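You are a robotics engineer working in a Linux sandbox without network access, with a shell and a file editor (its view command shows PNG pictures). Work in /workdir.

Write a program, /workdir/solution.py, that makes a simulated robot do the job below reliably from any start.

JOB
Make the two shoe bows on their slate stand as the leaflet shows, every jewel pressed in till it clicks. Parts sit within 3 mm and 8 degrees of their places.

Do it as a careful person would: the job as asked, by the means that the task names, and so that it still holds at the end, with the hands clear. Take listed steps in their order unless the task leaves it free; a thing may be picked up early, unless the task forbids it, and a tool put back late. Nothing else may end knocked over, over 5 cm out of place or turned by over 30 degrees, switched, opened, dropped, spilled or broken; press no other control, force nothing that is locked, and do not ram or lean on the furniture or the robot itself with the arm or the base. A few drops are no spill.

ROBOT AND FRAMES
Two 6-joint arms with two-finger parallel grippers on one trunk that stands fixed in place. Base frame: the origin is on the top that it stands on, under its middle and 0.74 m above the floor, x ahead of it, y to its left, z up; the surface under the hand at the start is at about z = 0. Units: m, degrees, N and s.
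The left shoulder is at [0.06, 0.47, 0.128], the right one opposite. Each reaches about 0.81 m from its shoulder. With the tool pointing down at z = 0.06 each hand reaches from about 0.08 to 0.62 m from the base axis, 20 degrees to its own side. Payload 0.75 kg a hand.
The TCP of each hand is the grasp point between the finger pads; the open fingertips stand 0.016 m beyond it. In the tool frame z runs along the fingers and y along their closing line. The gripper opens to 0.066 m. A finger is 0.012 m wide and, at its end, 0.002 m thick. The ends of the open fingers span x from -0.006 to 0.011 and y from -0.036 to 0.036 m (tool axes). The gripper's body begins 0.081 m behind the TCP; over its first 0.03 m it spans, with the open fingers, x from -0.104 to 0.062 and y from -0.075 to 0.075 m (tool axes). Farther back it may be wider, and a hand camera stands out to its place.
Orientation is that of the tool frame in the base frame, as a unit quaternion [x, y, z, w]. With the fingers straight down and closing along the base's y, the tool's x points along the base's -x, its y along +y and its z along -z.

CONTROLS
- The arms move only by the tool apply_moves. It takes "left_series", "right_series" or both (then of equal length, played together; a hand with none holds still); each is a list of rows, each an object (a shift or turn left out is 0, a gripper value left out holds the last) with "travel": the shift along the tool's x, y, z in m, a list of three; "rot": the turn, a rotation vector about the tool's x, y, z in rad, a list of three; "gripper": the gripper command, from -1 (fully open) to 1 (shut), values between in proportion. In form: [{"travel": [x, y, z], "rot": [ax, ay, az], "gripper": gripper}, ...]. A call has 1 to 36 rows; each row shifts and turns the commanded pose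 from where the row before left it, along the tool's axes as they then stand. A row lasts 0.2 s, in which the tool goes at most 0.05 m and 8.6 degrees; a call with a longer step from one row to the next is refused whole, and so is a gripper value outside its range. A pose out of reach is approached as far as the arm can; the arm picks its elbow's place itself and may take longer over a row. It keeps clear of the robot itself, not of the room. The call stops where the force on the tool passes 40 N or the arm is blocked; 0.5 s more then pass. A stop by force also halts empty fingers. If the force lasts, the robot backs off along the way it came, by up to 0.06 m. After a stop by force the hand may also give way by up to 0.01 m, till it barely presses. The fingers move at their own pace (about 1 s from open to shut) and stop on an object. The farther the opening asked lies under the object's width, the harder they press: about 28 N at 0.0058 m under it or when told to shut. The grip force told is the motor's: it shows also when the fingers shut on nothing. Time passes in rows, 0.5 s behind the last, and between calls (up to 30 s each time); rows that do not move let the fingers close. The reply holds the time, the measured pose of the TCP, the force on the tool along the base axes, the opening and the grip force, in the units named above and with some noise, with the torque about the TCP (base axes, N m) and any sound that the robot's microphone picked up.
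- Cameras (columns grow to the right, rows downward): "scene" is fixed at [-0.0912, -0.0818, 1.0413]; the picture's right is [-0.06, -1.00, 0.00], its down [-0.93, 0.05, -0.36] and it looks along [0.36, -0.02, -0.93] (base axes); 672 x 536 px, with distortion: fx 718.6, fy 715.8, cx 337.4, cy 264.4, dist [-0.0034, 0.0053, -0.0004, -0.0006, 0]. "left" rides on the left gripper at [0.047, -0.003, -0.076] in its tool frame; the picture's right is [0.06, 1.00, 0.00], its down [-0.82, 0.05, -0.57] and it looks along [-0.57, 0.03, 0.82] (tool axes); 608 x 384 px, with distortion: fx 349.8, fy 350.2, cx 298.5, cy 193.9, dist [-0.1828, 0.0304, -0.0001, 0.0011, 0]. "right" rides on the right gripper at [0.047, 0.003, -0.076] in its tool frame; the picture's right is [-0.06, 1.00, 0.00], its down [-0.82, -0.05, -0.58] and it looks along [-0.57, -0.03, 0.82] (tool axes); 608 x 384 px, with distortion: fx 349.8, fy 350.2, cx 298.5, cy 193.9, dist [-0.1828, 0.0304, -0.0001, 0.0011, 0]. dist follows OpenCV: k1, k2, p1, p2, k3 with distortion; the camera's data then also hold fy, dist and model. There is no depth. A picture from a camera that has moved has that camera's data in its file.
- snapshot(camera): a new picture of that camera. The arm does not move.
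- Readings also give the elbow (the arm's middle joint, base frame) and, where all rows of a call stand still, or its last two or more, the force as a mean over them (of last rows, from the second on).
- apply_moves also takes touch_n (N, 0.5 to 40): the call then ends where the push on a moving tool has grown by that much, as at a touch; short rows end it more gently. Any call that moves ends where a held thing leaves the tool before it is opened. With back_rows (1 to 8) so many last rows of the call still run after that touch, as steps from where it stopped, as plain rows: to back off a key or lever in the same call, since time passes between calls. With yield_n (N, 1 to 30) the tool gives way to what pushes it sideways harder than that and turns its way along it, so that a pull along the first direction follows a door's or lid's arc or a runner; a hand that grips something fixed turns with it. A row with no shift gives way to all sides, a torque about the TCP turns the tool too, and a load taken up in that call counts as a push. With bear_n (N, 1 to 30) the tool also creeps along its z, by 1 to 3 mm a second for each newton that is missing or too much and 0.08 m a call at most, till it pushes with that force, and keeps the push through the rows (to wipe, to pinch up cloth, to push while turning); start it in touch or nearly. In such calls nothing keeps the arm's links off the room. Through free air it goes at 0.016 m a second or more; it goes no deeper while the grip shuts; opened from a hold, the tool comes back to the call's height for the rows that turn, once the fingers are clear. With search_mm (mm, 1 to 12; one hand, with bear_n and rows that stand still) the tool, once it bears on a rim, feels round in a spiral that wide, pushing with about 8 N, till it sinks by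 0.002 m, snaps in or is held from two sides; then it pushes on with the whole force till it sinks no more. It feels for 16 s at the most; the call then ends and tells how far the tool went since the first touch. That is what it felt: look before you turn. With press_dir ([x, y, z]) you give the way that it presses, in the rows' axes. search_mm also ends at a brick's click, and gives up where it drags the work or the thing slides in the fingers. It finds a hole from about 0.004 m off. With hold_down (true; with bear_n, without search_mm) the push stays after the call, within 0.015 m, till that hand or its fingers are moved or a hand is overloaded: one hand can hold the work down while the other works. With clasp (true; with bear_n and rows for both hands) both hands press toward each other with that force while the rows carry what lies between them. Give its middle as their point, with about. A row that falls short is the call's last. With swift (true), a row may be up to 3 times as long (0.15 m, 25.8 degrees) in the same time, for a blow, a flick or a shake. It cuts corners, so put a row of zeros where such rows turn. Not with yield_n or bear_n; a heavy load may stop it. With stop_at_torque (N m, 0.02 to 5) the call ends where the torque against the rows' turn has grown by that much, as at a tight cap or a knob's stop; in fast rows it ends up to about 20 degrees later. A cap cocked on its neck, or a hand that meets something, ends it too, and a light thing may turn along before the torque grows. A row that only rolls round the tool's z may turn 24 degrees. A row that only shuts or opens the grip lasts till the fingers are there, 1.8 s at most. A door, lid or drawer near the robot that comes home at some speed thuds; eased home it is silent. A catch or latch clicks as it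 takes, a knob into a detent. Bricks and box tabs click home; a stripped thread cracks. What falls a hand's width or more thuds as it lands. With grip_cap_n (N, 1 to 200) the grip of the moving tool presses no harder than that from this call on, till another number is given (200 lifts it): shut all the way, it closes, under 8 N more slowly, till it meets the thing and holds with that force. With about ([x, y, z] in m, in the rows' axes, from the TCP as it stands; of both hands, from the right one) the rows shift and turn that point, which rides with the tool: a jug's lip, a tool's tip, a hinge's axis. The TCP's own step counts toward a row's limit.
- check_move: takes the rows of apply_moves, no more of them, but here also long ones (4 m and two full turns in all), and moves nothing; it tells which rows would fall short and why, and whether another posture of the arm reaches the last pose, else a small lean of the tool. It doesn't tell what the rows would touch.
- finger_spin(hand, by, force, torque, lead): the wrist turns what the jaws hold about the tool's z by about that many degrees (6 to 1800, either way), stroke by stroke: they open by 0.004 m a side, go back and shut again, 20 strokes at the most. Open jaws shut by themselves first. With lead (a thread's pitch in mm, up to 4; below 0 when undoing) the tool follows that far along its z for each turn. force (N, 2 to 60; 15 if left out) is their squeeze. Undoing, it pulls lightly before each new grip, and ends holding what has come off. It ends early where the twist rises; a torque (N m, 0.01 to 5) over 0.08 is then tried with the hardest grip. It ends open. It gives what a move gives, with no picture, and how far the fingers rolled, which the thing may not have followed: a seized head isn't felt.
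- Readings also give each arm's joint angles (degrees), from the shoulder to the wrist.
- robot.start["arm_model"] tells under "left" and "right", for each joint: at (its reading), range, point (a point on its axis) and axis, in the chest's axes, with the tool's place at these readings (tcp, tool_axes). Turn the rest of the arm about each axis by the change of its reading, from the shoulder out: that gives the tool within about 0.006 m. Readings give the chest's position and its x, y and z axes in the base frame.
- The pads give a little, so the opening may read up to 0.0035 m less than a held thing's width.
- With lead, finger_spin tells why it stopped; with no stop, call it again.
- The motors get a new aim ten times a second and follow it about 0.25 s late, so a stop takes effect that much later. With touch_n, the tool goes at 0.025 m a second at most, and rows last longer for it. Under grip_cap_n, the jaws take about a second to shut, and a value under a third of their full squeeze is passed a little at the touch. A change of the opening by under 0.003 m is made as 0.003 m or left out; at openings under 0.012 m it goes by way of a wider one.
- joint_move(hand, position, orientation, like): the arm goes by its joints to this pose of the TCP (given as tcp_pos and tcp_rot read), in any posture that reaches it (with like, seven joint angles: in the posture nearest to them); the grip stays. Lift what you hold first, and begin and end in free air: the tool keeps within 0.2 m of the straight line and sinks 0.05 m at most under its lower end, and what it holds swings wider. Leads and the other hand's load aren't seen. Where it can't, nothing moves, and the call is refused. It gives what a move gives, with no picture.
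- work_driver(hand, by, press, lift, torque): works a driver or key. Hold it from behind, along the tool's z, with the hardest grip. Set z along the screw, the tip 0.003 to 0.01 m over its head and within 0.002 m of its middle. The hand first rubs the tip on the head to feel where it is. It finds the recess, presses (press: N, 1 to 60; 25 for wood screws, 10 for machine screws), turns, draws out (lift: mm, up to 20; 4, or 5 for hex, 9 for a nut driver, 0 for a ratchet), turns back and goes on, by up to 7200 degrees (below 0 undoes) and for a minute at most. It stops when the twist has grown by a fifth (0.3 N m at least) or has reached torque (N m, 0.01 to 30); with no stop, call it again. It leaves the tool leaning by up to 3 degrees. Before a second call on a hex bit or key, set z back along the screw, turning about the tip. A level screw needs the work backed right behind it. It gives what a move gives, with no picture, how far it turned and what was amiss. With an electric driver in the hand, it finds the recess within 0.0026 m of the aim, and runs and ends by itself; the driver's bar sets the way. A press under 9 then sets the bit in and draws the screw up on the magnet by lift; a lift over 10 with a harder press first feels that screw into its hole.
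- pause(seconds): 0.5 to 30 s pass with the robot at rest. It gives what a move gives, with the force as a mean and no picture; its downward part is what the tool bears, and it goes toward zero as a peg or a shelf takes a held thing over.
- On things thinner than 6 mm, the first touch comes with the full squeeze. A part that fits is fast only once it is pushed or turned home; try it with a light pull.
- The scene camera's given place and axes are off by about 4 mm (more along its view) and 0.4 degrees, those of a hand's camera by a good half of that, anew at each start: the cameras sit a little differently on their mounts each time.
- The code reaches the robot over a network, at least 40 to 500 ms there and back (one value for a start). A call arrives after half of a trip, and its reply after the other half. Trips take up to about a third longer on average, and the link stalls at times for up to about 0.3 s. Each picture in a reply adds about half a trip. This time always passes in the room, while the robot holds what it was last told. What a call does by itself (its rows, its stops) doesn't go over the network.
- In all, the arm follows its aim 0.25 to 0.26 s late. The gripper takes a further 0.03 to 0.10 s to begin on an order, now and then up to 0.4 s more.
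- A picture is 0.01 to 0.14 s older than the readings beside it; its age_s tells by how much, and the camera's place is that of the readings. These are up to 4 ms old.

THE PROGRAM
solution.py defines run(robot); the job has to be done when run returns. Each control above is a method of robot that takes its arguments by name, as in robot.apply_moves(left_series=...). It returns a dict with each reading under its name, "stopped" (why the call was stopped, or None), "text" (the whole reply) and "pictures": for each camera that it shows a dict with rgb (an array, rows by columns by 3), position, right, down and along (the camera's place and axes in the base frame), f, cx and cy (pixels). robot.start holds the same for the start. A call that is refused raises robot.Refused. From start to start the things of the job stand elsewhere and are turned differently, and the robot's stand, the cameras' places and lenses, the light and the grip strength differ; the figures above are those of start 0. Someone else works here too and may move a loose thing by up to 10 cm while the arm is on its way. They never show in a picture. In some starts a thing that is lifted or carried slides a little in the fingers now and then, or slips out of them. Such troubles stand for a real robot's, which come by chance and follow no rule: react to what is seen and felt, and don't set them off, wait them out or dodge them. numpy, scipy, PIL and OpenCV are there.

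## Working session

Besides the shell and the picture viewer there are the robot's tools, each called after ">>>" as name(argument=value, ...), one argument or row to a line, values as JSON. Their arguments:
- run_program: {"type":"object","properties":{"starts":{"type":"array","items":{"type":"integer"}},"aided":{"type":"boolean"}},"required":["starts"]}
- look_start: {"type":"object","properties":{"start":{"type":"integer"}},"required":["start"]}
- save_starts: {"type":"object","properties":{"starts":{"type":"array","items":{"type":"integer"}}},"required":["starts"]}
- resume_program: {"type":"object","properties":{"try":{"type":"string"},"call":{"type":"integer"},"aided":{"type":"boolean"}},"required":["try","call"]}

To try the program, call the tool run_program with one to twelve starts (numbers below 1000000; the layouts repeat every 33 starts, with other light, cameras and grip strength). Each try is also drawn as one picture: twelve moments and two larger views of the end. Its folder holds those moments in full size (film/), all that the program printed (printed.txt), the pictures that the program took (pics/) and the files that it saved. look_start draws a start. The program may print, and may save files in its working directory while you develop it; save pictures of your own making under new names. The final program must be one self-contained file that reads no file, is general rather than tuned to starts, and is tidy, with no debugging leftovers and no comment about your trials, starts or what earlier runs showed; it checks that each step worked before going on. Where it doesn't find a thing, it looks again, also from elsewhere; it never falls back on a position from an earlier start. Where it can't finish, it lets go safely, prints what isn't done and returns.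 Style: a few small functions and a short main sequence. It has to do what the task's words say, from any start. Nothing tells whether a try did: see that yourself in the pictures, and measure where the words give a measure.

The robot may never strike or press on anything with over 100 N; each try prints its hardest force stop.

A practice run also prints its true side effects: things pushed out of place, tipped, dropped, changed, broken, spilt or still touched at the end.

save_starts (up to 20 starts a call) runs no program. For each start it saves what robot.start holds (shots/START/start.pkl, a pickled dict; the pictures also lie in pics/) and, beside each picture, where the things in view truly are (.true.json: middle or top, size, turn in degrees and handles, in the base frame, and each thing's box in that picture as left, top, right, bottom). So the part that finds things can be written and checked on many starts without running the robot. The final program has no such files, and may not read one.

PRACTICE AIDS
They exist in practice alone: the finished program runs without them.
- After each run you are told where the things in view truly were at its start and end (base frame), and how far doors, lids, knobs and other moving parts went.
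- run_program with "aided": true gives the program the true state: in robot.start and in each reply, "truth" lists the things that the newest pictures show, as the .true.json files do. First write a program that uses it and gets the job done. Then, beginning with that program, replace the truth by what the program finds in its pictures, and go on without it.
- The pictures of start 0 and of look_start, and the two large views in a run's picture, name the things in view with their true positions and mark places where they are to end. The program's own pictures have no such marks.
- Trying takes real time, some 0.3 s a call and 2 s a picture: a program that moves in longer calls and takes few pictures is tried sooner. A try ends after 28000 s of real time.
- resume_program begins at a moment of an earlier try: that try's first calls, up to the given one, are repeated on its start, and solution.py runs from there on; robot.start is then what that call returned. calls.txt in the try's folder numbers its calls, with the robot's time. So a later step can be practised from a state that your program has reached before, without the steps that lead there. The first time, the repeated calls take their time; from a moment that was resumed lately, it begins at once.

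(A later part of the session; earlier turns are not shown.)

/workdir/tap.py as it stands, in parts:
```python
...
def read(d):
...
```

```bash
cd /workdir; cat src/l_work.py src/m_job.py; cat main_dev.py; cat dev.py; cat lib.py lg.sh sv.py smp.py
```

```text
# ----------------------------------------------------- measuring at close range

def follow(part, view, prior, pivot=None):
    """Bring a part's pose up to date with a view, and say whether it showed where it was thought."""
    kind = part.kind
    if isinstance(kind, Plate):
        fit = Fit(kind.outline, [view], part.pose, prior, (18, 10, 5, 3), pivot)
        pose, shown = fit.pose, fit.share > 0.45 and fit.matched > 15
    else:
        coarse, fine = ([Glimpse(view, part.middle, kind, blur * MM)] for blur in (0.7, 0.3))
        pose = best_shift(kind, coarse, part.pose, lattice(5 * MM, MM), -1)[1]
        score, pose = polish(kind, fine, pose, [] if kind.round else [Z], False, -1)
        shown = score > 0.6
    if shown:
        part.pose = pose
    return shown


def follow_load(arm, view):
    """Measure how the part sits in the fingers."""
    part = arm.load
    part.pose = view.tips @ arm.held
    if not follow(part, view, trust((3, 0.7, 1.5), (1, 5, 2), view.tips), view.tips[:3, 3]):
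        raise Trouble(f"the {part.kind.name} does not show in the fingers")
    arm.held = inverse(view.tips) @ part.pose


def follow_bow(cell, bow, view):
    """Measure a bow on its post, and take the jewels in its rings along."""
    bow.pose = level(bow.pose, bow.place.height)
    shown = follow(bow, view, trust((2, 2, 0.8), (0.5, 0.5, 4)))
    for part in cell.parts:
        if part.place and part.place.carrier is bow.place:
            part.pose = cell.goal(part.place)
    return shown


def follow_place(cell, place, view):
    """Measure the bow or the slate on which a place lies."""
    carrier = cell.part_at(place.carrier)
    for part in cell.parts:
        if part is not carrier and (not carrier or isinstance(part.kind, Jewel)):
            part.hide(view, 2 * MM)
    if carrier:
        shown = follow_bow(cell, carrier, view)
    else:
        fit = Fit(slate_outline, [view], level(cell.slate, 0), trust((1.5, 1.5, 0.8), (0.3, 0.3, 0.7)),
                  (8, 5, 3), carry(cell.slate, place.spot))
        shown = fit.share > 0.45 or fit.sought < 15
        cell.slate = fit.pose if fit.share > 0.45 else cell.slate
    if not shown:
        raise Trouble(f"the place of the {place.kind.name} does not show where it was")


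# ---------------------------------------------------------- picking and placing

SAG = 1.2 * MM  # by which the hand sinks while the fingers shut


def approach(cell, arm, tips, width=None):
    """Carry the hand over to a pose and come down on it."""
    arm.swoop(tips, *cell.way(arm, raised(tips, 32 * MM), cell.ground(without=arm.load)), width=width)


def lower(arm, tips, height, within):
    """Line up this far over a pose and sink onto it."""
    arm.settle(raised(tips, height), within)
    arm.descend(arm.here[2, 3] - tips[2, 3])


def let_go(arm, opening):
    arm.grip(opening)
    arm.load = None
    arm.move(raised(arm.here, 35 * MM))


def pick(cell, part, move):
    arm = move.arm
    cell.use(arm)
    part.pose = part.pose @ turn(Z, move.start)
    tips = part.pose @ move.grip
    approach(cell, arm, raised(tips, np.clip(0.012 - cell.ground().room(tips, Arm.OPEN, 3), 0.025, 0.05)), Arm.OPEN)
    view = arm.picture()
    for other in cell.parts:
        if other is not part:
            other.hide(view, MM)
    if not follow(part, view, trust((3, 3, 1), (1.5, 1.5, 3)), part.middle):
        raise Trouble(f"the {part.kind.name} is no longer where it was seen")
    arm.grip(move.opening)
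    lower(arm, raised(part.pose @ move.grip, SAG), 14 * MM, MM)
    arm.grip(0)
    if abs(arm.width + MM - move.width) > 2.5 * MM:
        let_go(arm, move.opening)
        raise Trouble(f"the fingers did not close squarely on the {part.kind.name}")
    slip = difference(inverse(part.pose @ move.grip) @ arm.here, np.eye(4)) * (1, 0, 1, 0, 1, 0)
    arm.load, arm.held = part, inverse(move.grip @ nudge(np.eye(4), slip))


def set_down(cell, arm, pose, opening):
    """Rest the load at a pose, or let it drop into the nearest way of lying, and look at it."""
    part, ground = arm.load, cell.ground(without=arm.load)
    part.pose = raised(pose, -ground.above(carry(pose, part.kind.cloud), 0))
    tips = part.pose @ inverse(arm.held)
    approach(cell, arm, raised(tips, 8 * MM))
    lower(arm, tips, 8 * MM, 2 * MM)
    let_go(arm, opening)
    if isinstance(part.kind, Jewel):
        spot = part.middle
        score, found = find_jewel([part.kind], cell.close_ups(spot), spot, ground, True)
        if score < 0.7:
            raise Trouble(f"the {part.kind.name} did not stay where it was set down")
        part.pose = found.pose


def align(cell, arm, place, spin, height, within):
    """Hold the load this far over its place, by what the camera shows of both."""
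    aim = lambda: raised(cell.goal(place) @ spin, height) @ inverse(arm.held)
    for _ in range(4):
        arm.settle(aim(), within)
        view = arm.picture()
        follow_load(arm, view)
        follow_place(cell, place, view)
        miss = difference(arm.load.pose, aim() @ arm.held)
        if length(miss[:2]) < 1.4 * within and length(miss[3:]) < 2 * DEG:
            return


def press(arm, most):
    """Press straight down till something snaps, the force is reached or the fingers slide."""
    snaps, depth, floor = arm.snaps, 0, arm.here[2, 3] - 4 * MM
    while arm.snaps == snaps and arm.force[2] < most and arm.here[2, 3] > floor and depth < 0.02:
        arm.sink(1.5 * MM)
        depth += 1.5 * MM
    arm.sink(-depth - 3 * MM)
    return arm.snaps > snaps


def thread(cell, arm, place):
    """Lower a tail or bow over its post, and say whether it has gone on."""
    part = arm.load
    arm.descend(part.pose[2, 3] - POST_TOP * MM + 5 * MM)
    view = arm.picture()
    follow_load(arm, view)
    follow_place(cell, place, view)
    height = part.pose[2, 3] - cell.goal(place)[2, 3]
    if height > place.entry - 2.2 * MM:
        return False
    arm.descend(height)
    return True


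def snap_in(cell, arm, place):
    """Lower a jewel into its place and press on it, and say whether it has gone in."""
    part, snaps, foot = arm.load, arm.snaps, cell.goal(place)[2, 3]
    height = lambda: (arm.here @ arm.held)[2, 3] - foot
    arm.descend(height() - MM)
    if arm.snaps > snaps or (height() < 4 * MM and press(arm, 24)):
        return True
    view = arm.picture()
    follow_place(cell, place, view)
    for rest in (MM, place.entry):
        arm.held = inverse(view.tips) @ raised(view.tips @ arm.held, rest - height())
        follow_load(arm, view)
        if rest == MM and length(difference(part.pose, cell.goal(place))[:2]) < 0.8 * MM:
            return True
    return False


def press_from_above(arm, part):
    """Press a jewel home with the tips of the shut fingers."""
    tips = arm.here
    tips[:3, 3] = carry(part.pose, 16 * MM * Z)
    tips = raised(tips, 6 * MM * abs(tips[2, 0]))
    arm.grip(0)
    lower(arm, tips, 4 * MM, 0.8 * MM)
    snapped = press(arm, 31)
    let_go(arm, 0)
    return snapped


def seat(cell, arm, place, move):
    """Put the load in its place, pressed in if it is a jewel, and check that it sits there."""
    part, snaps, plate = arm.load, arm.snaps, isinstance(place.kind, Plate)
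    spin = level(inverse(cell.goal(place)) @ move.end, 0)
    spin[:3, 3] = 0
    hover = place.entry + 4 * MM
    approach(cell, arm, raised(move.end, hover + 12 * MM) @ inverse(arm.held))
    align(cell, arm, place, spin, hover + 12 * MM, 3 * MM)
    for _ in range(4):
        align(cell, arm, place, spin, hover, 0.45 * MM)
        if (thread if plate else snap_in)(cell, arm, place):
            break
        arm.move(raised(arm.here, 12 * MM))
    else:
        raise Trouble(f"the {part.kind.name} does not go in")
    let_go(arm, move.opening)
    arm.grip(Arm.OPEN)
    part.pose = cell.goal(place)
    shown = follow(part, arm.picture(), trust(2, (3, 3, 4)))
    miss = difference(part.pose, cell.goal(place))
    if plate:
        done = shown and length(miss[:3]) < 4 * MM and length(miss[3:5]) < 4 * DEG
    else:
        done = arm.snaps > snaps or (shown and length(miss[:2]) < 2 * MM and press_from_above(arm, part))
    if not done:
        raise Trouble(f"the {part.kind.name} does not sit in its place")
    part.place = place


def bring(cell, part, place):
    """Take a part to its place, setting it down on the way as often as a new grip is needed."""
    cell.slate = np.eye(4)
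    for _ in range(6):
        move = next_move(cell, part, cell.goal(place))
        pick(cell, part, move)
        if move.final:
            return seat(cell, move.arm, place, move)
        set_down(cell, move.arm, move.end, move.opening)
    raise Trouble(f"the {part.kind.name} does not come to lie as it should")
# -------------------------------------------------------------------- the job

def next_pair(cell, step):
    """The part and place to deal with next in a step, pairing them from right to left."""
    pairs = []
    for kind in KINDS:
        loose = sorted((part for part in cell.parts if part.kind is kind and not part.place),
                       key=lambda part: part.middle[1])
        pairs += zip(loose, [place for place in step if place.kind is kind and not cell.part_at(place)])
    if not pairs:
        raise Trouble(f"a {next(place for place in step if not cell.part_at(place)).kind.name} is not to be seen")
    side = cell.active.sign
    return min(pairs, key=lambda pair: (tilt(pair[0].pose) > 25, -side * pair[0].middle[1]))


def free_hand(cell):
    """Set down whatever the working hand holds, and lift the hand clear."""
    arm = cell.active
    if arm.load and arm.width > 8 * MM:
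        arm.move(raised(arm.here, 30 * MM))
        part, ground = arm.load, cell.ground(without=arm.load)
        for spot, yaw in product(clear_spots(cell.arms, part.kind, ground), (0, 45, -45, 90, -90)):
            pose = turn(Z, yaw) @ arm.here @ arm.held
            pose = shift(*spot - carry(pose, part.kind.middle)) @ pose
            if arm.strain(pose @ inverse(arm.held)) < 6:
                return set_down(cell, arm, pose, Arm.OPEN)
    let_go(arm, max(arm.width, 0.03))


def recover(cell, count):
    """After a mishap: empty the hand, and look the whole table over from new angles."""
    try:
        free_hand(cell)
    except Trouble:
        let_go(cell.active, max(cell.active.width, 0.03))
    arms = sorted(cell.arms, key=lambda arm: arm is not cell.active)
    cell.take_stock([view for arm in arms for view in cell.tour(arm, (20, -20, 0)[count % 3])])


def do_step(cell, step, mishaps):
    while not all(map(cell.part_at, step)):
        try:
            bring(cell, *next_pair(cell, step))
        except Trouble as trouble:
            mishaps.append(trouble)
            if len(mishaps) > 12:
                raise
            recover(cell, len(mishaps))
import sys; sys.path.insert(0,'/workdir')
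from dev import *
@harness
def run(robot):
    cell=Cell(robot);cell.take_stock(cell.calibrate());mishaps=[0]*10
    for step in leaflet_steps(): lib.do_step(cell,step,mishaps)
    cell.rest(cell.active)
"""Development harness: logging wrappers round the final code."""
import lib,functools,traceback,pickle,os,time
from lib import *
from tap import Tap
out=open('log.txt','w',1);ST={'robot':None,'o':None,'cell':None}
def P(*a): print('%3d'%ST['robot'].n,*a,file=out)
def fmt(pose): return '[%.1f %.1f %.1f y%.1f t%.1f]'%(*pose[:3,3]/MM,heading(pose[:,0]),tilt(pose))
def truth(spot,word=''):
    T=ST['robot'].last or []
    for t in T:
        if 'slate' in t['name'] and ST['o'] is None: ST['o']=np.array([*t['centre'][:2],0])
    T=[t for t in T if word in t['name']]
    if not T or ST['o'] is None: return ''
    t=min(T,key=lambda t:length(t['centre']-ST['o']-spot))
    return 'T%s y%d t%d'%(np.rint((t['centre']-ST['o'])/MM).astype(int),t['yaw'],t['tilt'])
WORD={TAIL:'tail',RED:'glitter',BLUE:'glitter',KNOT:'knot',GREEN:'round',YELLOW:'round'}
def tr(part): return truth(part.middle,WORD[part.kind])
def wrap(owner,name,after=None,before=None):
    fn=getattr(owner,name)
    @functools.wraps(fn)
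    def w(*a,**k):
        t=time.process_time()
        if before: before(*a,**k)
        r=fn(*a,**k);ST['dt']=time.process_time()-t
        if after: after(r,*a,**k)
        return r
    setattr(owner,name,w)
def keep(key): 
    def f(r,*a,**k): ST[key]=r if r is not None else a[0]
    return f
wrap(lib.Fit,'__init__',keep('fit'));wrap(lib,'polish',keep('pol'))
def q(part): return 'sh%.2f/%d'%(ST['fit'].share,ST['fit'].matched) if isinstance(part.kind,Plate) else 'sc%.2f'%ST['pol'][0]
wrap(lib,'follow',lambda r,part,*a:P('    follow',part.kind.name,r,q(part),'d',difference(part.pose,ST['was'])/U,fmt(part.pose),tr(part)),lambda part,*a:ST.update(was=part.pose))
wrap(lib,'follow_place',lambda r,cell,place,view:P('    place',fmt(cell.goal(place)),'' if place.carrier else 'sh%.2f/%d'%(ST['fit'].share,ST['fit'].matched),'MISS',((cell.active.load.pose[:3,3]-cell.goal(place)[:3,3])/MM) if cell.active.load else ''))
wrap(lib.Arm,'swoop',lambda r,arm,goal,*a,**k:P('      swoop',difference(arm.here,goal)/U,'el%.0f'%arm.link.angles(arm.read)[2]))
wrap(lib.Arm,'sink',lambda r,arm,d,**k:P('      sink %.1f'%(d/MM),arm.here[:3,3]/MM,'F',arm.force,'snaps',arm.snaps))
wrap(lib.Arm,'grip',lambda r,arm,w:P('      grip %.1f -> %.1f'%(w/MM,arm.width/MM),arm.here[:3,3]/MM,'F',arm.force))
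wrap(lib.Arm,'picture',lambda r,arm:ST.update(pics=ST.get('pics',0)+1) or P('      pic',ST['pics']))
wrap(lib,'next_move',lambda m,cell,part,goal:P('MOVE',part.kind.name,fmt(part.pose),m.arm.side,'final' if m.final else 'stage',fmt(m.end),'lean %.0f -> %.0f'%(180-tilt(part.pose@turn(Z,m.start)@m.grip),180-tilt(m.end@m.grip)),'grip',m.grip[:3,3]/MM,'%.1fs'%ST['dt']))
wrap(lib,'pick',lambda r,cell,part,m:P('  picked; tips in part',inverse(m.arm.held)[:3,3]/MM))
wrap(lib,'thread',lambda r,*a:P('  thread',r));wrap(lib,'snap_in',lambda r,*a:P('  snap_in',r));wrap(lib,'press',lambda r,*a:P('  press',r));wrap(lib,'press_from_above',lambda r,*a:P('  TOPPRESS',r))
wrap(lib,'seat',lambda r,cell,arm,place,m:P('DONE',place.kind.name,tr(cell.part_at(place))) or dump(cell))
wrap(lib,'find_jewel',lambda r,kinds,views,spot,g,tipped:tipped and P('   tipped?',spot/MM,'%.2f'%r[0],r[1].kind.name,fmt(r[1].pose),tr(r[1])))
wrap(lib.Cell,'take_stock',lambda r,cell,v:P('STOCK %.0fs'%ST['dt'],'missing',[k.name for k in cell.missing()],*['\n      %s %s'%(p.kind.name,fmt(p.pose)) for p in cell.parts if not p.place]) or dump(cell))
wrap(lib.Body,'learn',lambda r,*a:r or P('learn failed'))
wrap(lib.Trouble,'__init__',lambda r,s,*a:P('TROUBLE',*a))
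def dump(cell):
    S=dict(n=ST['robot'].n,o=ST['o'],slate=cell.slate,active=cell.arms.index(cell.active),arms=[{k:v for k,v in a.__dict__.items() if k not in('robot','link','load','sightings','paper')} for a in cell.arms],
      parts=[(KINDS.index(p.kind),p.pose,None if not p.place else tuple(p.place.spot)+(KINDS.index(p.kind),)) for p in cell.parts])
    pickle.dump(S,open('state_%d.pkl'%S['n'],'wb'))
def restore(cell,steps,file):
    S=pickle.load(open(file,'rb'));cell.slate=S['slate'];cell.active=cell.arms[S['active']];ST['o']=S['o']
    for a,d in zip(cell.arms,S['arms']): a.__dict__.update(d)
    for k,pose,pl in S['parts']:
        p=Part(KINDS[k],pose);cell.parts.append(p)
        if pl: p.place=[x for s in steps for x in s if x.kind is p.kind and length(x.spot-pl[:3])<1e-3][0]
SF=open('samples.pkl','wb')
def vrec(v): return dict(pic=v.number,pose=v.pose,tips=v.tips,tint=v.tint,width=v.width,free=np.packbits(v.free>0),meta=v.meta)
def sample(tag,part,view,*a):
    pickle.dump(dict(tag=tag,n=ST['robot'].n,view=vrec(view),kind=KINDS.index(part.kind),guess=part.pose,args=a,truth=ST['robot'].last,o=ST['o'],caller=sys._getframe(4 if tag=='follow' else 3).f_code.co_name),SF);SF.flush()
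wrap(lib,'follow',before=lambda part,view,*a:sample('follow',part,view,*a))
def psample(cell,place,view):
    pickle.dump(dict(tag='place',n=ST['robot'].n,view=vrec(view),kind=KINDS.index(place.kind),guess=cell.goal(place),slate=cell.slate,spot=place.spot,carrier=bool(place.carrier),parts=[(KINDS.index(p.kind),p.pose) for p in cell.parts],load=cell.active.load.pose if cell.active.load else None,truth=ST['robot'].last,o=ST['o'],caller='place'),SF);SF.flush()
wrap(lib,'follow_place',before=psample)
def numbered(r,v,picture,width): v.meta={k:x for k,x in picture.items() if k!='rgb'};v.number=ST.get('pics',0)+1
wrap(lib.View,'__init__',numbered)
def harness(main):
    def run(robot):
        ST['robot']=robot=Tap(robot);t=time.time()
        try: main(robot)
        except Exception: P('CRASH',traceback.format_exc())
        P('END real %.0fs cpu %.0fs'%(time.time()-t,time.process_time()))
    return run
import glob,pickle,os,sys,time,json
for _f in sorted(glob.glob('/workdir/src/[a-y]_*.py')): exec(compile(open(_f).read(),_f,'exec'))
np.set_printoptions(suppress=True,precision=2,linewidth=200)
U=np.r_[[MM]*3,[DEG]*3]
def start_of(s): return pickle.load(open(f'/workdir/shots/{s}/start.pkl','rb'))
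#!/bin/bash
# lg.sh dir from to
awk -v a=$2 -v b=$3 '$1+0>=a && $1+0<=b && $1 ~ /^[0-9]+$/' $1/log.txt | sed 's/  */ /g' | grep -v ' pic ' | cut -c1-150
"""sv.py dir n1 n2 ... : draw the follow samples at these call numbers"""
from smp import *
d=sys.argv[1];N=list(map(int,sys.argv[2:]));ims=[];labs=[]
for s in samples(d,lambda s:s['n'] in N and s['tag']=='follow'):
    k=s['kind'];v=s['v'];p=Part(k,s['guess']);r=follow(p,v,*s['args'])
    half=70 if isinstance(k,Jewel) else 210
    v.rgb=np.uint8(255*(v.rgb/255.)**.7*(.6+.4*(v.free[...,None]>0)))
    ims.append(draw(v,k,p.pose,half=half,z=210/half));labs.append('%d %s %s'%(s['n'],k.name,r))
mont(ims,4,1.0,'v/m.png',labs)
from lib import *
from vis import draw
from mont import mont
WORD={TAIL:'tail',RED:'glitter',BLUE:'glitter',KNOT:'knot',GREEN:'round',YELLOW:'round'}
def view_of(d,r):
    fs=sorted([f for f in glob.glob(d+'/pics/*.png') if not os.path.basename(f).startswith('000_')],key=lambda f:int(os.path.basename(f).split('_')[0]))
    v=View(dict(r['meta'],rgb=cv2.imread(fs[r['pic']-1])[...,::-1].copy()),r['width']);v.pose,v.tips,v.tint=r['pose'],r['tips'],r['tint']
    v.free=np.unpackbits(r['free'])[:760*460].reshape(460,760);return v
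def samples(d,keep=lambda s:True):
    f=open(d+'/samples.pkl','rb');o=None
    while True:
        try: s=pickle.load(f)
        except Exception: return
        s['kind']=KINDS[s['kind']];s['d']=d
        if keep(s): s['v']=view_of(d,s['view']);yield s
def true_of(s,spot):
    if s['o'] is None: return None
    T=[t for t in s['truth'] or [] if WORD[s['kind']] in t['name']]
    if not T: return None
    t=min(T,key=lambda t:length(t['centre']-s['o']-spot));return dict(t,centre=t['centre']-s['o'])
def centre(kind,pose): return carry(pose,np.array([0,-.0235,.0046]) if kind is TAIL else Z*(.006 if isinstance(kind,Plate) else .008))
```

```bash
cd /workdir; cat tap.py rp.py; ls runs/017_start0 | head -30; cat t_m.py | head -50; cat t_k2.py; cat t_h.py
```

```text
"""Development only: record calls for offline replay."""
import pickle,glob,os,copy
import numpy as np
def strip(r):
    r=dict(r)
    if r.get('pictures'): r['pictures']={c:{k:v for k,v in p.items() if k!='rgb'} for c,p in r['pictures'].items()}
    return r
class Tap:
    def __init__(s,robot):
        s._r=robot;s.start=robot.start;s.Refused=robot.Refused;s.f=open('tap.pkl','wb');s.n=0;s.truth={};s.last=None
        pickle.dump(robot.start,s.f);s.f.flush();s.last=robot.start.get('truth')
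    def __getattr__(s,name):
        fn=getattr(s._r,name)
        def call(**kw):
            try: r=fn(**kw)
            except s.Refused as e:
                pickle.dump((name,kw,str(e)),s.f);s.f.flush();raise
            s.n+=1;pickle.dump((name,kw,strip(r)),s.f);s.f.flush()
            if r.get('truth'): s.last=r['truth']
            return r
        return call
def read(d):
    import cv2
    f=open(d+'/tap.pkl','rb');st=pickle.load(f);L=[]
    while True:
        try: L.append(pickle.load(f))
        except Exception: break
    fs=sorted([f for f in glob.glob(d+'/pics/*.png') if not os.path.basename(f).startswith('000_')],key=lambda f:int(os.path.basename(f).split('_')[0]))
    k=0
    for name,kw,r in L:
        if isinstance(r,dict) and r.get('pictures'):
            for c,p in r['pictures'].items():
                if k<len(fs): p['file']=fs[k];k+=1
    return st,L
def withrgb(p):
    import cv2
    return dict(p,rgb=cv2.imread(p['file'])[...,::-1].copy())
class End(BaseException): pass
class Replay:
    class Refused(Exception): pass
    def __init__(s,d): s.start,s.L=read(d);s.n=0;s.last=s.start.get('truth');s.file=None
    def __getattr__(s,name):
        def call(**kw):
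            if s.n>=len(s.L): raise End('log over')
            n,k,r=s.L[s.n]
            if n!=name or (name=='snapshot' and k!=kw) or (name=='apply_moves' and set(k)!=set(kw)): raise End(f'call {s.n}: {name} {list(kw)} but log has {n} {list(k)}')
            s.n+=1
            if isinstance(r,str): raise s.Refused(r)
            if r.get('truth'): s.last=r['truth']
            if r.get('pictures'):
                s.file=list(r['pictures'].values())[0]['file'];r=dict(r,pictures={c:withrgb(p) for c,p in r['pictures'].items()})
            return r
        return call
import sys,os,shutil
d=os.path.abspath(sys.argv[1]);os.makedirs(d+'/replay',exist_ok=True);os.chdir(d+'/replay');sys.path.insert(0,'/workdir')
import tap
ns={};exec(open(d+'/solution.py').read(),ns)
try: ns['run'](tap.Replay(d))
except tap.End as e: print('end',e)
calls.txt
film
film.png
log.txt
pics
printed.txt
samples.pkl
solution.py
state_142.pkl
state_179.pkl
state_219.pkl
state_244.pkl
state_318.pkl
state_350.pkl
state_379.pkl
state_42.pkl
state_459.pkl
state_69.pkl
state_96.pkl
tap.pkl
from lib import *
from tap import *
def trace(d,side):
    st,L=read(d);lk=Linkage(st['arm_model'][side],st['chest position']);aim=read_pose(st,side);out=[];lens=None
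    v=View(st['pictures'][side],.066);lens=inverse(aim)@v.read
    for n,(name,kw,r) in enumerate(L,1):
        if name=='apply_moves' and side+'_series' in kw:
            path=[]
            for row in kw[side+'_series']:
                aim=aim@nudge(np.eye(4),np.r_[row['travel'],row['rot']]);path.append(lk.angles(aim))
            out.append((n,r['time_s'],len(path),np.array(path),lk.angles(read_pose(r,side)),r[side+'_ft_force'],aim,read_pose(r,side)))
        elif name=='snapshot' and kw['camera']==side:
            p=r['pictures'][side];c=shift(*p['position']);c[:3,:3]=Rotation.from_matrix(np.stack([p[k] for k in('right','down','along')],1)).as_matrix();rp=c@inverse(lens)
            out.append((n,None,0,lk.angles(aim)[None],lk.angles(rp),None,aim,rp))
    return out
if __name__=='__main__':
    last=None
    for n,t,k,path,q,F,aim,rp in trace(sys.argv[1],sys.argv[2]):
        if int(sys.argv[3])<=n<=int(sys.argv[4]): print(n,t,k,'cmd',path[-1],'lag',path[-1]-q,'moved',q-last if last is not None else '',F)
        last=q
from lib import *
from tap import *
from scipy.optimize import least_squares
D=[]
for d in glob.glob('runs/017_start*'):
  st,L=read(d)
  for side in('right','left'):
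    lk=Linkage(st['arm_model'][side],st['chest position']);run=[]
    for name,kw,r in L+[('x',{},{})]:
        rows=kw.get(side+'_series')
        if rows and len(rows)==1 and abs(length(np.array(rows[0]['travel']))-.0015)<2e-4 and 'gripper' not in rows[0]:
            F=np.array(r[side+'_ft_force'])
            if 6<F[2]<19 and not r.get('heard'): run.append((read_pose(r,side),F))
        else:
            if len(run)>=3:
                run=run[:4];p0,F0=run[0];p1,F1=run[-1];q=lk.angles(p0)
                J=np.array([difference(lk.pose(q+e*.01)@shift(z=.02),lk.pose(q)@shift(z=.02))[:3]*100/DEG for e in np.eye(6)]).T
                dx=-Z*.0015*(len(run)-1)-difference(p1@shift(z=.02),p0@shift(z=.02))[:3]
                D.append((J,dx,F1-F0,q,side))
            run=[]
def pred(k,J,dx): return -np.linalg.solve(J@np.diag(1/np.exp(k)[[0,1,2,3,3,3]])@J.T,dx)
r=least_squares(lambda k:np.r_[np.concatenate([pred(k,J,dx)-F for J,dx,F,*_ in D]),(k-np.log([300,370,170,60]))],np.log([300,370,170,60]),loss='soft_l1')
print(np.exp(r.x))
for J,dx,F,q,s in D: print(s,q.round(),dx/MM,F,pred(r.x,J,dx))
"""in-hand jewel measure: x along tool, per grip"""
from smp import *
import copy
def crownkind(k,zmin):
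    c=copy.copy(k);m=k.points[:,2]>zmin*MM;c.points,c.tangents,c.sharp=k.points[m],k.tangents[m],k.sharp[m];c.sides=[s[m] for s in k.sides];return c
for d in sys.argv[1:]:
    last=None
    for s in samples(d,lambda s:s['tag']=='follow' and isinstance(s['kind'],Jewel) and s['view']['width']<.029):
        k,v=s['kind'],s['v'];t=true_of(s,centre(k,s['guess']))
        held=inverse(v.tips)@s['guess']
        if last is None or s['n']>last+14: h0=held.copy();h0[1,3]=0;print()
        last=s['n'];pose=v.tips@h0;o=[]
        g=[Glimpse(v,carry(pose,k.middle),k,.3*MM)]
        xs=np.arange(-7,7.01,.1);ys=np.arange(-1,1.01,.2);S=np.array([(x,y,0) for x in xs for y in ys])*MM
        for kk in(k,crownkind(k,9.9)):
            sc=(g[0].score(kk,pose,S@v.tips[:3,:3].T)/max(.5,g[0].shown)).reshape(len(xs),-1);i,j=np.unravel_index(sc.argmax(),sc.shape);m=sc.max(1)
            o.append('x%5.1f y%4.1f sc%.2f 2nd%.2f'%(xs[i],ys[j],sc.max(),m[abs(xs-xs[i])>1.5].max()))
        print(d[-2:],s['n'],k.name[:5],'z%.0f'%(pose[2,3]/MM),' | '.join(o),' | true',(v.tips[:3,:3].T@(t['centre']-centre(k,pose))/MM).round(1) if t else '','shown %.2f'%g[0].shown)
```

```bash
cd /workdir; python3 -c "
from lib import *
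from tap import *
st,L=read('runs/017_start0')
for n,k,r in L[:12]:
    if n=='snapshot':
        print({a:b for a,b in r.items() if a not in('truth',)});break
print({a:b for a,b in L[0][2].items() if a not in('truth',)})
"; ./lg.sh runs/017_start9 400 470
```

```text
{'stopped': None, 'text': 'taken', 'taken': '', 'pictures': {'right': {'position': array([ 0.21, -0.09,  0.31]), 'right': array([ 0.06,  1.  , -0.02]), 'down': array([ 0.9 , -0.04,  0.43]), 'along': array([ 0.42, -0.05, -0.9 ]), 'f': 349.8, 'cx': 298.5, 'cy': 193.9, 'fy': 350.2, 'dist': array([-0.18,  0.03, -0.  ,  0.  ,  0.  ]), 'model': 'radial', 'age_s': 0.025, 'file': 'runs/017_start0/pics/003_right.png'}}}
{'stopped': None, 'text': "time_s: 2.6\nleft_tcp_pos: [0.2548, 0.3987, 0.2163]\nleft_tcp_rot: [0.002, 1.0, -0.003, -0.001]\nleft_ft_force: [2.7, -1.2, 1.2]\nleft_wrist_torque: [0.01, 0.01, 0.0]\nleft_width: 0.0659\nleft_grasp_force: 0.1\nleft_joint angles: [19.7, -28.9, 0.0, 119.5, 0.4, 89.4, 19.5]\nleft_elbow: [-0.027, 0.5008, 0.419]\nright_tcp_pos: [0.3279, -0.1297, 0.241]\nright_tcp_rot: [-0.003, 1.0, -0.007, -0.005]\nright_ft_force: [-1.2, -1.7, -0.8]\nright_wrist_torque: [0.02, -0.06, -0.01]\nright_width: 0.0659\nright_grasp_force: 0.0\nright_joint angles: [51.8, 15.9, 0.0, 66.4, 0.0, 98.8, 51.5]\nright_elbow: [0.146, -0.3611, 0.4001]\nleft joints allow a turn about the tool's z of: [190.0, -150.0]\nchest position: [-0.0, -0.0, 0.1282]\nchest axes: [[1.0, 0.0, 0.0], [0.0, 1.0, 0.0], [0.0, 0.0, 1.0]]", 'time_s': 2.6, 'left_tcp_pos': [0.2548, 0.3987, 0.2163], 'left_tcp_rot': [0.002, 1.0, -0.003, -0.001], 'left_ft_force': [2.7, -1.2, 1.2], 'left_wrist_torque': [0.01, 0.01, 0.0], 'left_width': 0.0659, 'left_grasp_force': 0.1, 'left_joint angles': [19.7, -28.9, 0.0, 119.5, 0.4, 89.4, 19.5], 'left_elbow':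 [-0.027, 0.5008, 0.419], 'right_tcp_pos': [0.3279, -0.1297, 0.241], 'right_tcp_rot': [-0.003, 1.0, -0.007, -0.005], 'right_ft_force': [-1.2, -1.7, -0.8], 'right_wrist_torque': [0.02, -0.06, -0.01], 'right_width': 0.0659, 'right_grasp_force': 0.0, 'right_joint angles': [51.8, 15.9, 0.0, 66.4, 0.0, 98.8, 51.5], 'right_elbow': [0.146, -0.3611, 0.4001], "left joints allow a turn about the tool's z of": [190.0, -150.0], 'chest position': [-0.0, -0.0, 0.1282], 'chest axes': [[1.0, 0.0, 0.0], [0.0, 1.0, 0.0], [0.0, 0.0, 1.0]], 'pictures': {}}
400 follow green jewel True sc1.75 d [0.17 0.17 0. 0. 0. 0. ] [164.3 -102.8 10.0 y45.0 t0.0] T[ 164 -103 18] y128 t0
401 grip 30.0 -> 29.8 [ 164.82 -102.81 39.7 ] F [0.5 0.9 1.8]
402 swoop [-1.01 0.86 0.33 0.03 0.06 0.4 ] el61
403 swoop [ 0.28 0.05 -0.86 -0.08 -0.23 0.12] el61
404 sink 13.1 [ 165.2 -102.22 18.7 ] F [-0.8 0.1 1.7] snaps 3
405 sink 1.0 [ 165.31 -103.24 16.61] F [0.4 0. 1.4] snaps 3
406 grip 0.0 -> 12.7 [ 164.48 -104.23 14.44] F [-2.4 -2.5 1.5]
406 picked; tips in part [-0.88 0. 4.44]
407 swoop [ 1.95 -2.97 -0.5 -0.51 -0.46 -0.14] el33
408 swoop [-0.25 1.13 -0.46 -0.1 0.1 -0.02] el31
409 follow green jewel True sc1.31 d [0.83 0.33 0. 0. 0. 0. ] [18.0 57.6 58.9 y90.1 t0.2] T[17 57 67] y173 t1
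409 follow red bow True sh0.70/114 d [-0.06 -1.83 1.39 -1.02 -0.93 -0.56] [17.8 80.9 32.4 y-90.5 t1.4] T[17 82 37] y90 t0
409 place [17.5 55.1 41.8 y-90.5 t0.0] MISS [ 0.49 2.57 17.09]
410 swoop [-1.14 0.31 -1.88 0.07 0.16 -0.01] el36
411 swoop [ 0.74 -2.21 -2.94 -0.34 -0.08 -0.12] el36
412 swoop [ 0.94 1.18 4.38 0.39 -0.01 0.03] el35
413 swoop [-0.49 0.33 0.83 0.15 -0.25 -0.06] el36
414 follow green jewel True sc1.46 d [ 0.17 -0.17 0. 0. 0. 0. ] [16.8 54.5 49.6 y89.5 t0.3] T[16 55 58] y172 t0
414 follow red bow True sh0.71/110 d [ 0.01 0.07 0.84 -0.9 -0.48 -0.16] [17.8 81.0 31.8 y-90.6 t1.0] T[17 82 37] y90 t0
414 place [17.5 55.1 41.2 y-90.6 t0.0] MISS [-0.7 -0.57 8.38]
415 swoop [-0.48 0.1 -0.75 -0.18 -0.1 0.2 ] el35
416 follow green jewel True sc1.48 d [-0.33 -0.17 0. 0. 0. 0. ] [16.4 54.7 47.2 y89.6 t0.3] T[16 55 55] y172 t0
416 follow red bow True sh0.72/108 d [-0.37 -0.39 1.94 -0.9 -0.45 0.48] [17.5 80.6 32.9 y-90.2 t1.0] T[17 82 37] y90 t0
416 place [17.3 54.7 42.3 y-90.2 t0.0] MISS [-0.98 -0.06 4.86]
417 swoop [ 0.77 -1.12 -2.15 -0.34 0.06 -0.18] el35
418 swoop [-1.2 1.09 1.47 0.38 0.29 0.17] el35
419 swoop [-0.04 -0.98 0.65 -0.19 -0.12 0.05] el36
420 swoop [-0.42 1.16 -1.3 0.23 -0.02 -0.18] el36
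421 swoop [ 0.8 0.16 1.21 -0.02 0.03 0.3 ] el35
422 follow green jewel True sc1.48 d [-0.17 0.17 0. 0. 0. 0. ] [17.6 54.6 50.2 y90.2 t0.0] T[17 54 58] y173 t0
422 follow red bow True sh0.66/105 d [ 0.53 0.48 0.93 -0.9 -0.67 -0.39] [18.0 81.1 31.9 y-90.5 t1.1] T[17 82 37] y90 t0
422 place [17.6 55.2 41.3 y-90.5 t0.0] MISS [-0.05 -0.6 8.91]
423 sink 7.9 [17.8 54.89 46.99] F [0. 1.9 1.2] snaps 3
424 sink 1.5 [18.08 55.55 45.87] F [1.5 2.5 8.5] snaps 3
425 sink 1.5 [18.16 55.8 45.86] F [ 0.9 3.4 10.6] snaps 3
426 sink 1.5 [18.41 56.06 45.85] F [1.2 3.8 9.9] snaps 3
427 sink 1.5 [18.41 56.16 45.75] F [ 0.5 1.5 12. ] snaps 3
428 sink 1.5 [18.43 56.2 45.74] F [ 0.8 1.6 13. ] snaps 3
429 sink 1.5 [18.55 56.43 45.64] F [-0.1 1.2 13.6] snaps 3
430 sink 1.5 [18.64 56.68 45.62] F [-0.1 1. 14.5] snaps 3
431 sink 1.5 [18.65 56.87 45.5 ] F [-0.1 0.3 15.3] snaps 3
432 sink 1.5 [18.87 57. 45.39] F [ 0.4 -0.4 15.8] snaps 3
433 sink 1.5 [18.99 57.34 45.29] F [ 0.2 -2. 16.8] snaps 3
434 sink 1.5 [19.09 57.44 45.18] F [-1.6 -2.8 15.6] snaps 3
435 sink 1.5 [18.97 57.4 44.17] F [-0.2 -1.9 16.7] snaps 4
436 sink -21.0 [16.78 54.86 44.88] F [-1.8 -1.2 -4. ] snaps 4
436 press True
436 snap_in True
437 grip 30.0 -> 29.8 [16.41 54.92 45.48] F [-1.3 -2.2 -0.8]
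439 grip 66.0 -> 65.8 [16.04 53.89 78.7 ] F [-0.4 0.3 -0.9]
440 follow green jewel True sc1.71 d [-1.17 0. 0. 0. 0. 0. ] [16.5 55.2 41.3 y-90.5 t0.0] T[16 55 48] y172 t0
440 DONE green jewel T[16 55 48] y172 t0
440 MOVE green jewel [81.2 168.2 10.0 y0.0 t0.0] left final [18.1 107.2 40.5 y-90.5 t0.0] lean 0 -> 0 grip [-0. 0. 6.5] 0.5s
442 swoop [ 0.9 0.26 -0.71 0.04 0.04 -0.18] el87
443 follow green jewel True sc1.65 d [0.5 0.5 0. 0. 0. 0. ] [81.7 168.7 10.0 y0.0 t0.0] T[ 81 168 18] y-59 t0
444 grip 30.0 -> 30.0 [ 81.73 168.53 39.98] F [ 1.7 -1.4 1.9]
445 swoop [ 0.84 -0.69 0.8 0.14 -0.29 0.13] el87
446 sink 14.8 [ 81.72 167.85 17.99] F [ 0. -0.2 1.5] snaps 1
447 grip 0.0 -> 12.7 [ 80.89 167.11 17.38] F [ 0.9 -0.7 3.4]
447 picked; tips in part [-0.77 0. 7.38]
448 swoop [-1.68 0.58 0.18 -0.04 0.37 -0.2 ] el84
449 follow green jewel True sc1.31 d [-0.17 1. 0. 0. 0. 0. ] [15.8 107.5 59.8 y-90.8 t0.2] T[ 16 107 66] y-147 t0
449 follow red bow True sh0.79/100 d [-0.46 0.99 1.06 0.31 -0.39 -0.72] [17.5 82.1 32.1 y-91.3 t0.5] T[17 81 37] y89 t0
449 place [18.1 108.0 41.2 y-91.3 t0.0] MISS [-2.29 -0.49 18.57]
450 swoop [-0.4 0.08 -0.11 0.2 -0.33 -0.01] el85
451 follow green jewel True sc1.34 d [0.17 0. 0. 0. 0. 0. ] [17.3 106.7 47.9 y-91.2 t0.4] T[ 17 106 55] y-148 t1
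451 follow red bow True sh0.76/88 d [-0.17 -0.04 0.84 0.37 -0.45 -0.33] [17.4 82.0 31.8 y-91.6 t0.6] T[17 81 37] y89 t0
451 place [18.0 107.9 41.0 y-91.6 t0.0] MISS [-0.7 -1.21 6.92]
452 swoop [ 0.84 0.37 0.58 -0.02 0.38 0.16] el85
453 swoop [ 0.27 -0.06 -0.4 -0.03 0.22 0.08] el85
454 follow green jewel True sc1.40 d [0. 0. 0. 0. 0. 0.] [18.0 106.9 47.8 y-91.5 t0.1] T[ 18 106 54] y-148 t0
454 follow red bow True sh0.82/95 d [ 0.42 -0.05 1.12 0.44 -0.47 0.25] [17.8 82.0 32.1 y-91.3 t0.6] T[17 81 37] y89 t0
454 place [18.3 107.9 41.3 y-91.3 t0.0] MISS [-0.31 -1.02 6.47]
455 swoop [ 0.57 -0.15 -0.86 -0.04 -0.26 0.06] el85
456 swoop [ 0.62 0.2 0.92 0.05 -0.02 0.07] el85
457 follow green jewel True sc1.33 d [0. 0. 0. 0. 0. 0.] [18.7 107.0 49.2 y-91.3 t0.2] T[ 18 106 56] y-148 t0
457 follow red bow True sh0.84/98 d [-0.25 0.1 1. 0.21 -0.12 -0.04] [17.6 82.1 32.0 y-91.4 t0.2] T[17 81 37] y89 t0
457 place [18.2 108.0 41.1 y-91.4 t0.0] MISS [ 0.49 -1.02 8.12]
458 swoop [-0.79 0.11 -0.36 -0.11 -0.02 -0.39] el85
459 swoop [-0.71 0.16 -0.34 0.12 -0.09 0.18] el85
460 swoop [-0.15 -0.14 0.62 -0.03 0.22 -0.22] el85
461 follow green jewel True sc1.39 d [ 0. -0.17 0. 0. 0. 0. ] [17.7 106.2 48.7 y-91.6 t0.2] T[ 17 106 55] y-148 t0
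461 follow red bow True sh0.83/98 d [-0.03 -0.08 1.27 0.4 -0.48 -0.08] [17.5 82.0 32.3 y-91.5 t0.6] T[17 81 37] y89 t0
461 place [18.1 107.9 41.5 y-91.5 t0.0] MISS [-0.37 -1.69 7.21]
462 sink 6.2 [ 18.47 108.19 50.39] F [1.1 0.8 6.4] snaps 1
463 sink 1.5 [ 18.59 107.96 50.19] F [1.1 0.8 9.3] snaps 1
464 sink 1.5 [ 18.69 107.86 50.09] F [-1.6 2.6 12.1] snaps 1
465 sink 1.5 [ 18.5 108.23 48.9 ] F [-0.5 3.4 13.1] snaps 2
466 sink -7.5 [ 18.16 108.79 48.99] F [-0.7 -0.4 1.3] snaps 2
466 press True
466 snap_in True
467 grip 30.0 -> 29.8 [ 17.24 108.81 48.89] F [0.4 1.3 0. ]
469 grip 66.0 -> 65.8 [ 13.05 115.53 69.88] F [ 0.2 -0.2 -1.8]
470 follow green jewel True sc1.30 d [-0.5 0.33 0. 0. 0. 0. ] [17.6 108.2 41.5 y-91.5 t0.0] T[ 17 108 48] y-148 t0
470 DONE green jewel T[ 17 108 48] y-148 t0
470 MOVE yellow jewel [155.3 190.3 10.0 y0.0 t0.0] left final [18.7 131.9 41.6 y-61.5 t0.0] lean 0 -> 0 grip [-0. 0. 6.5] 0.5s
```

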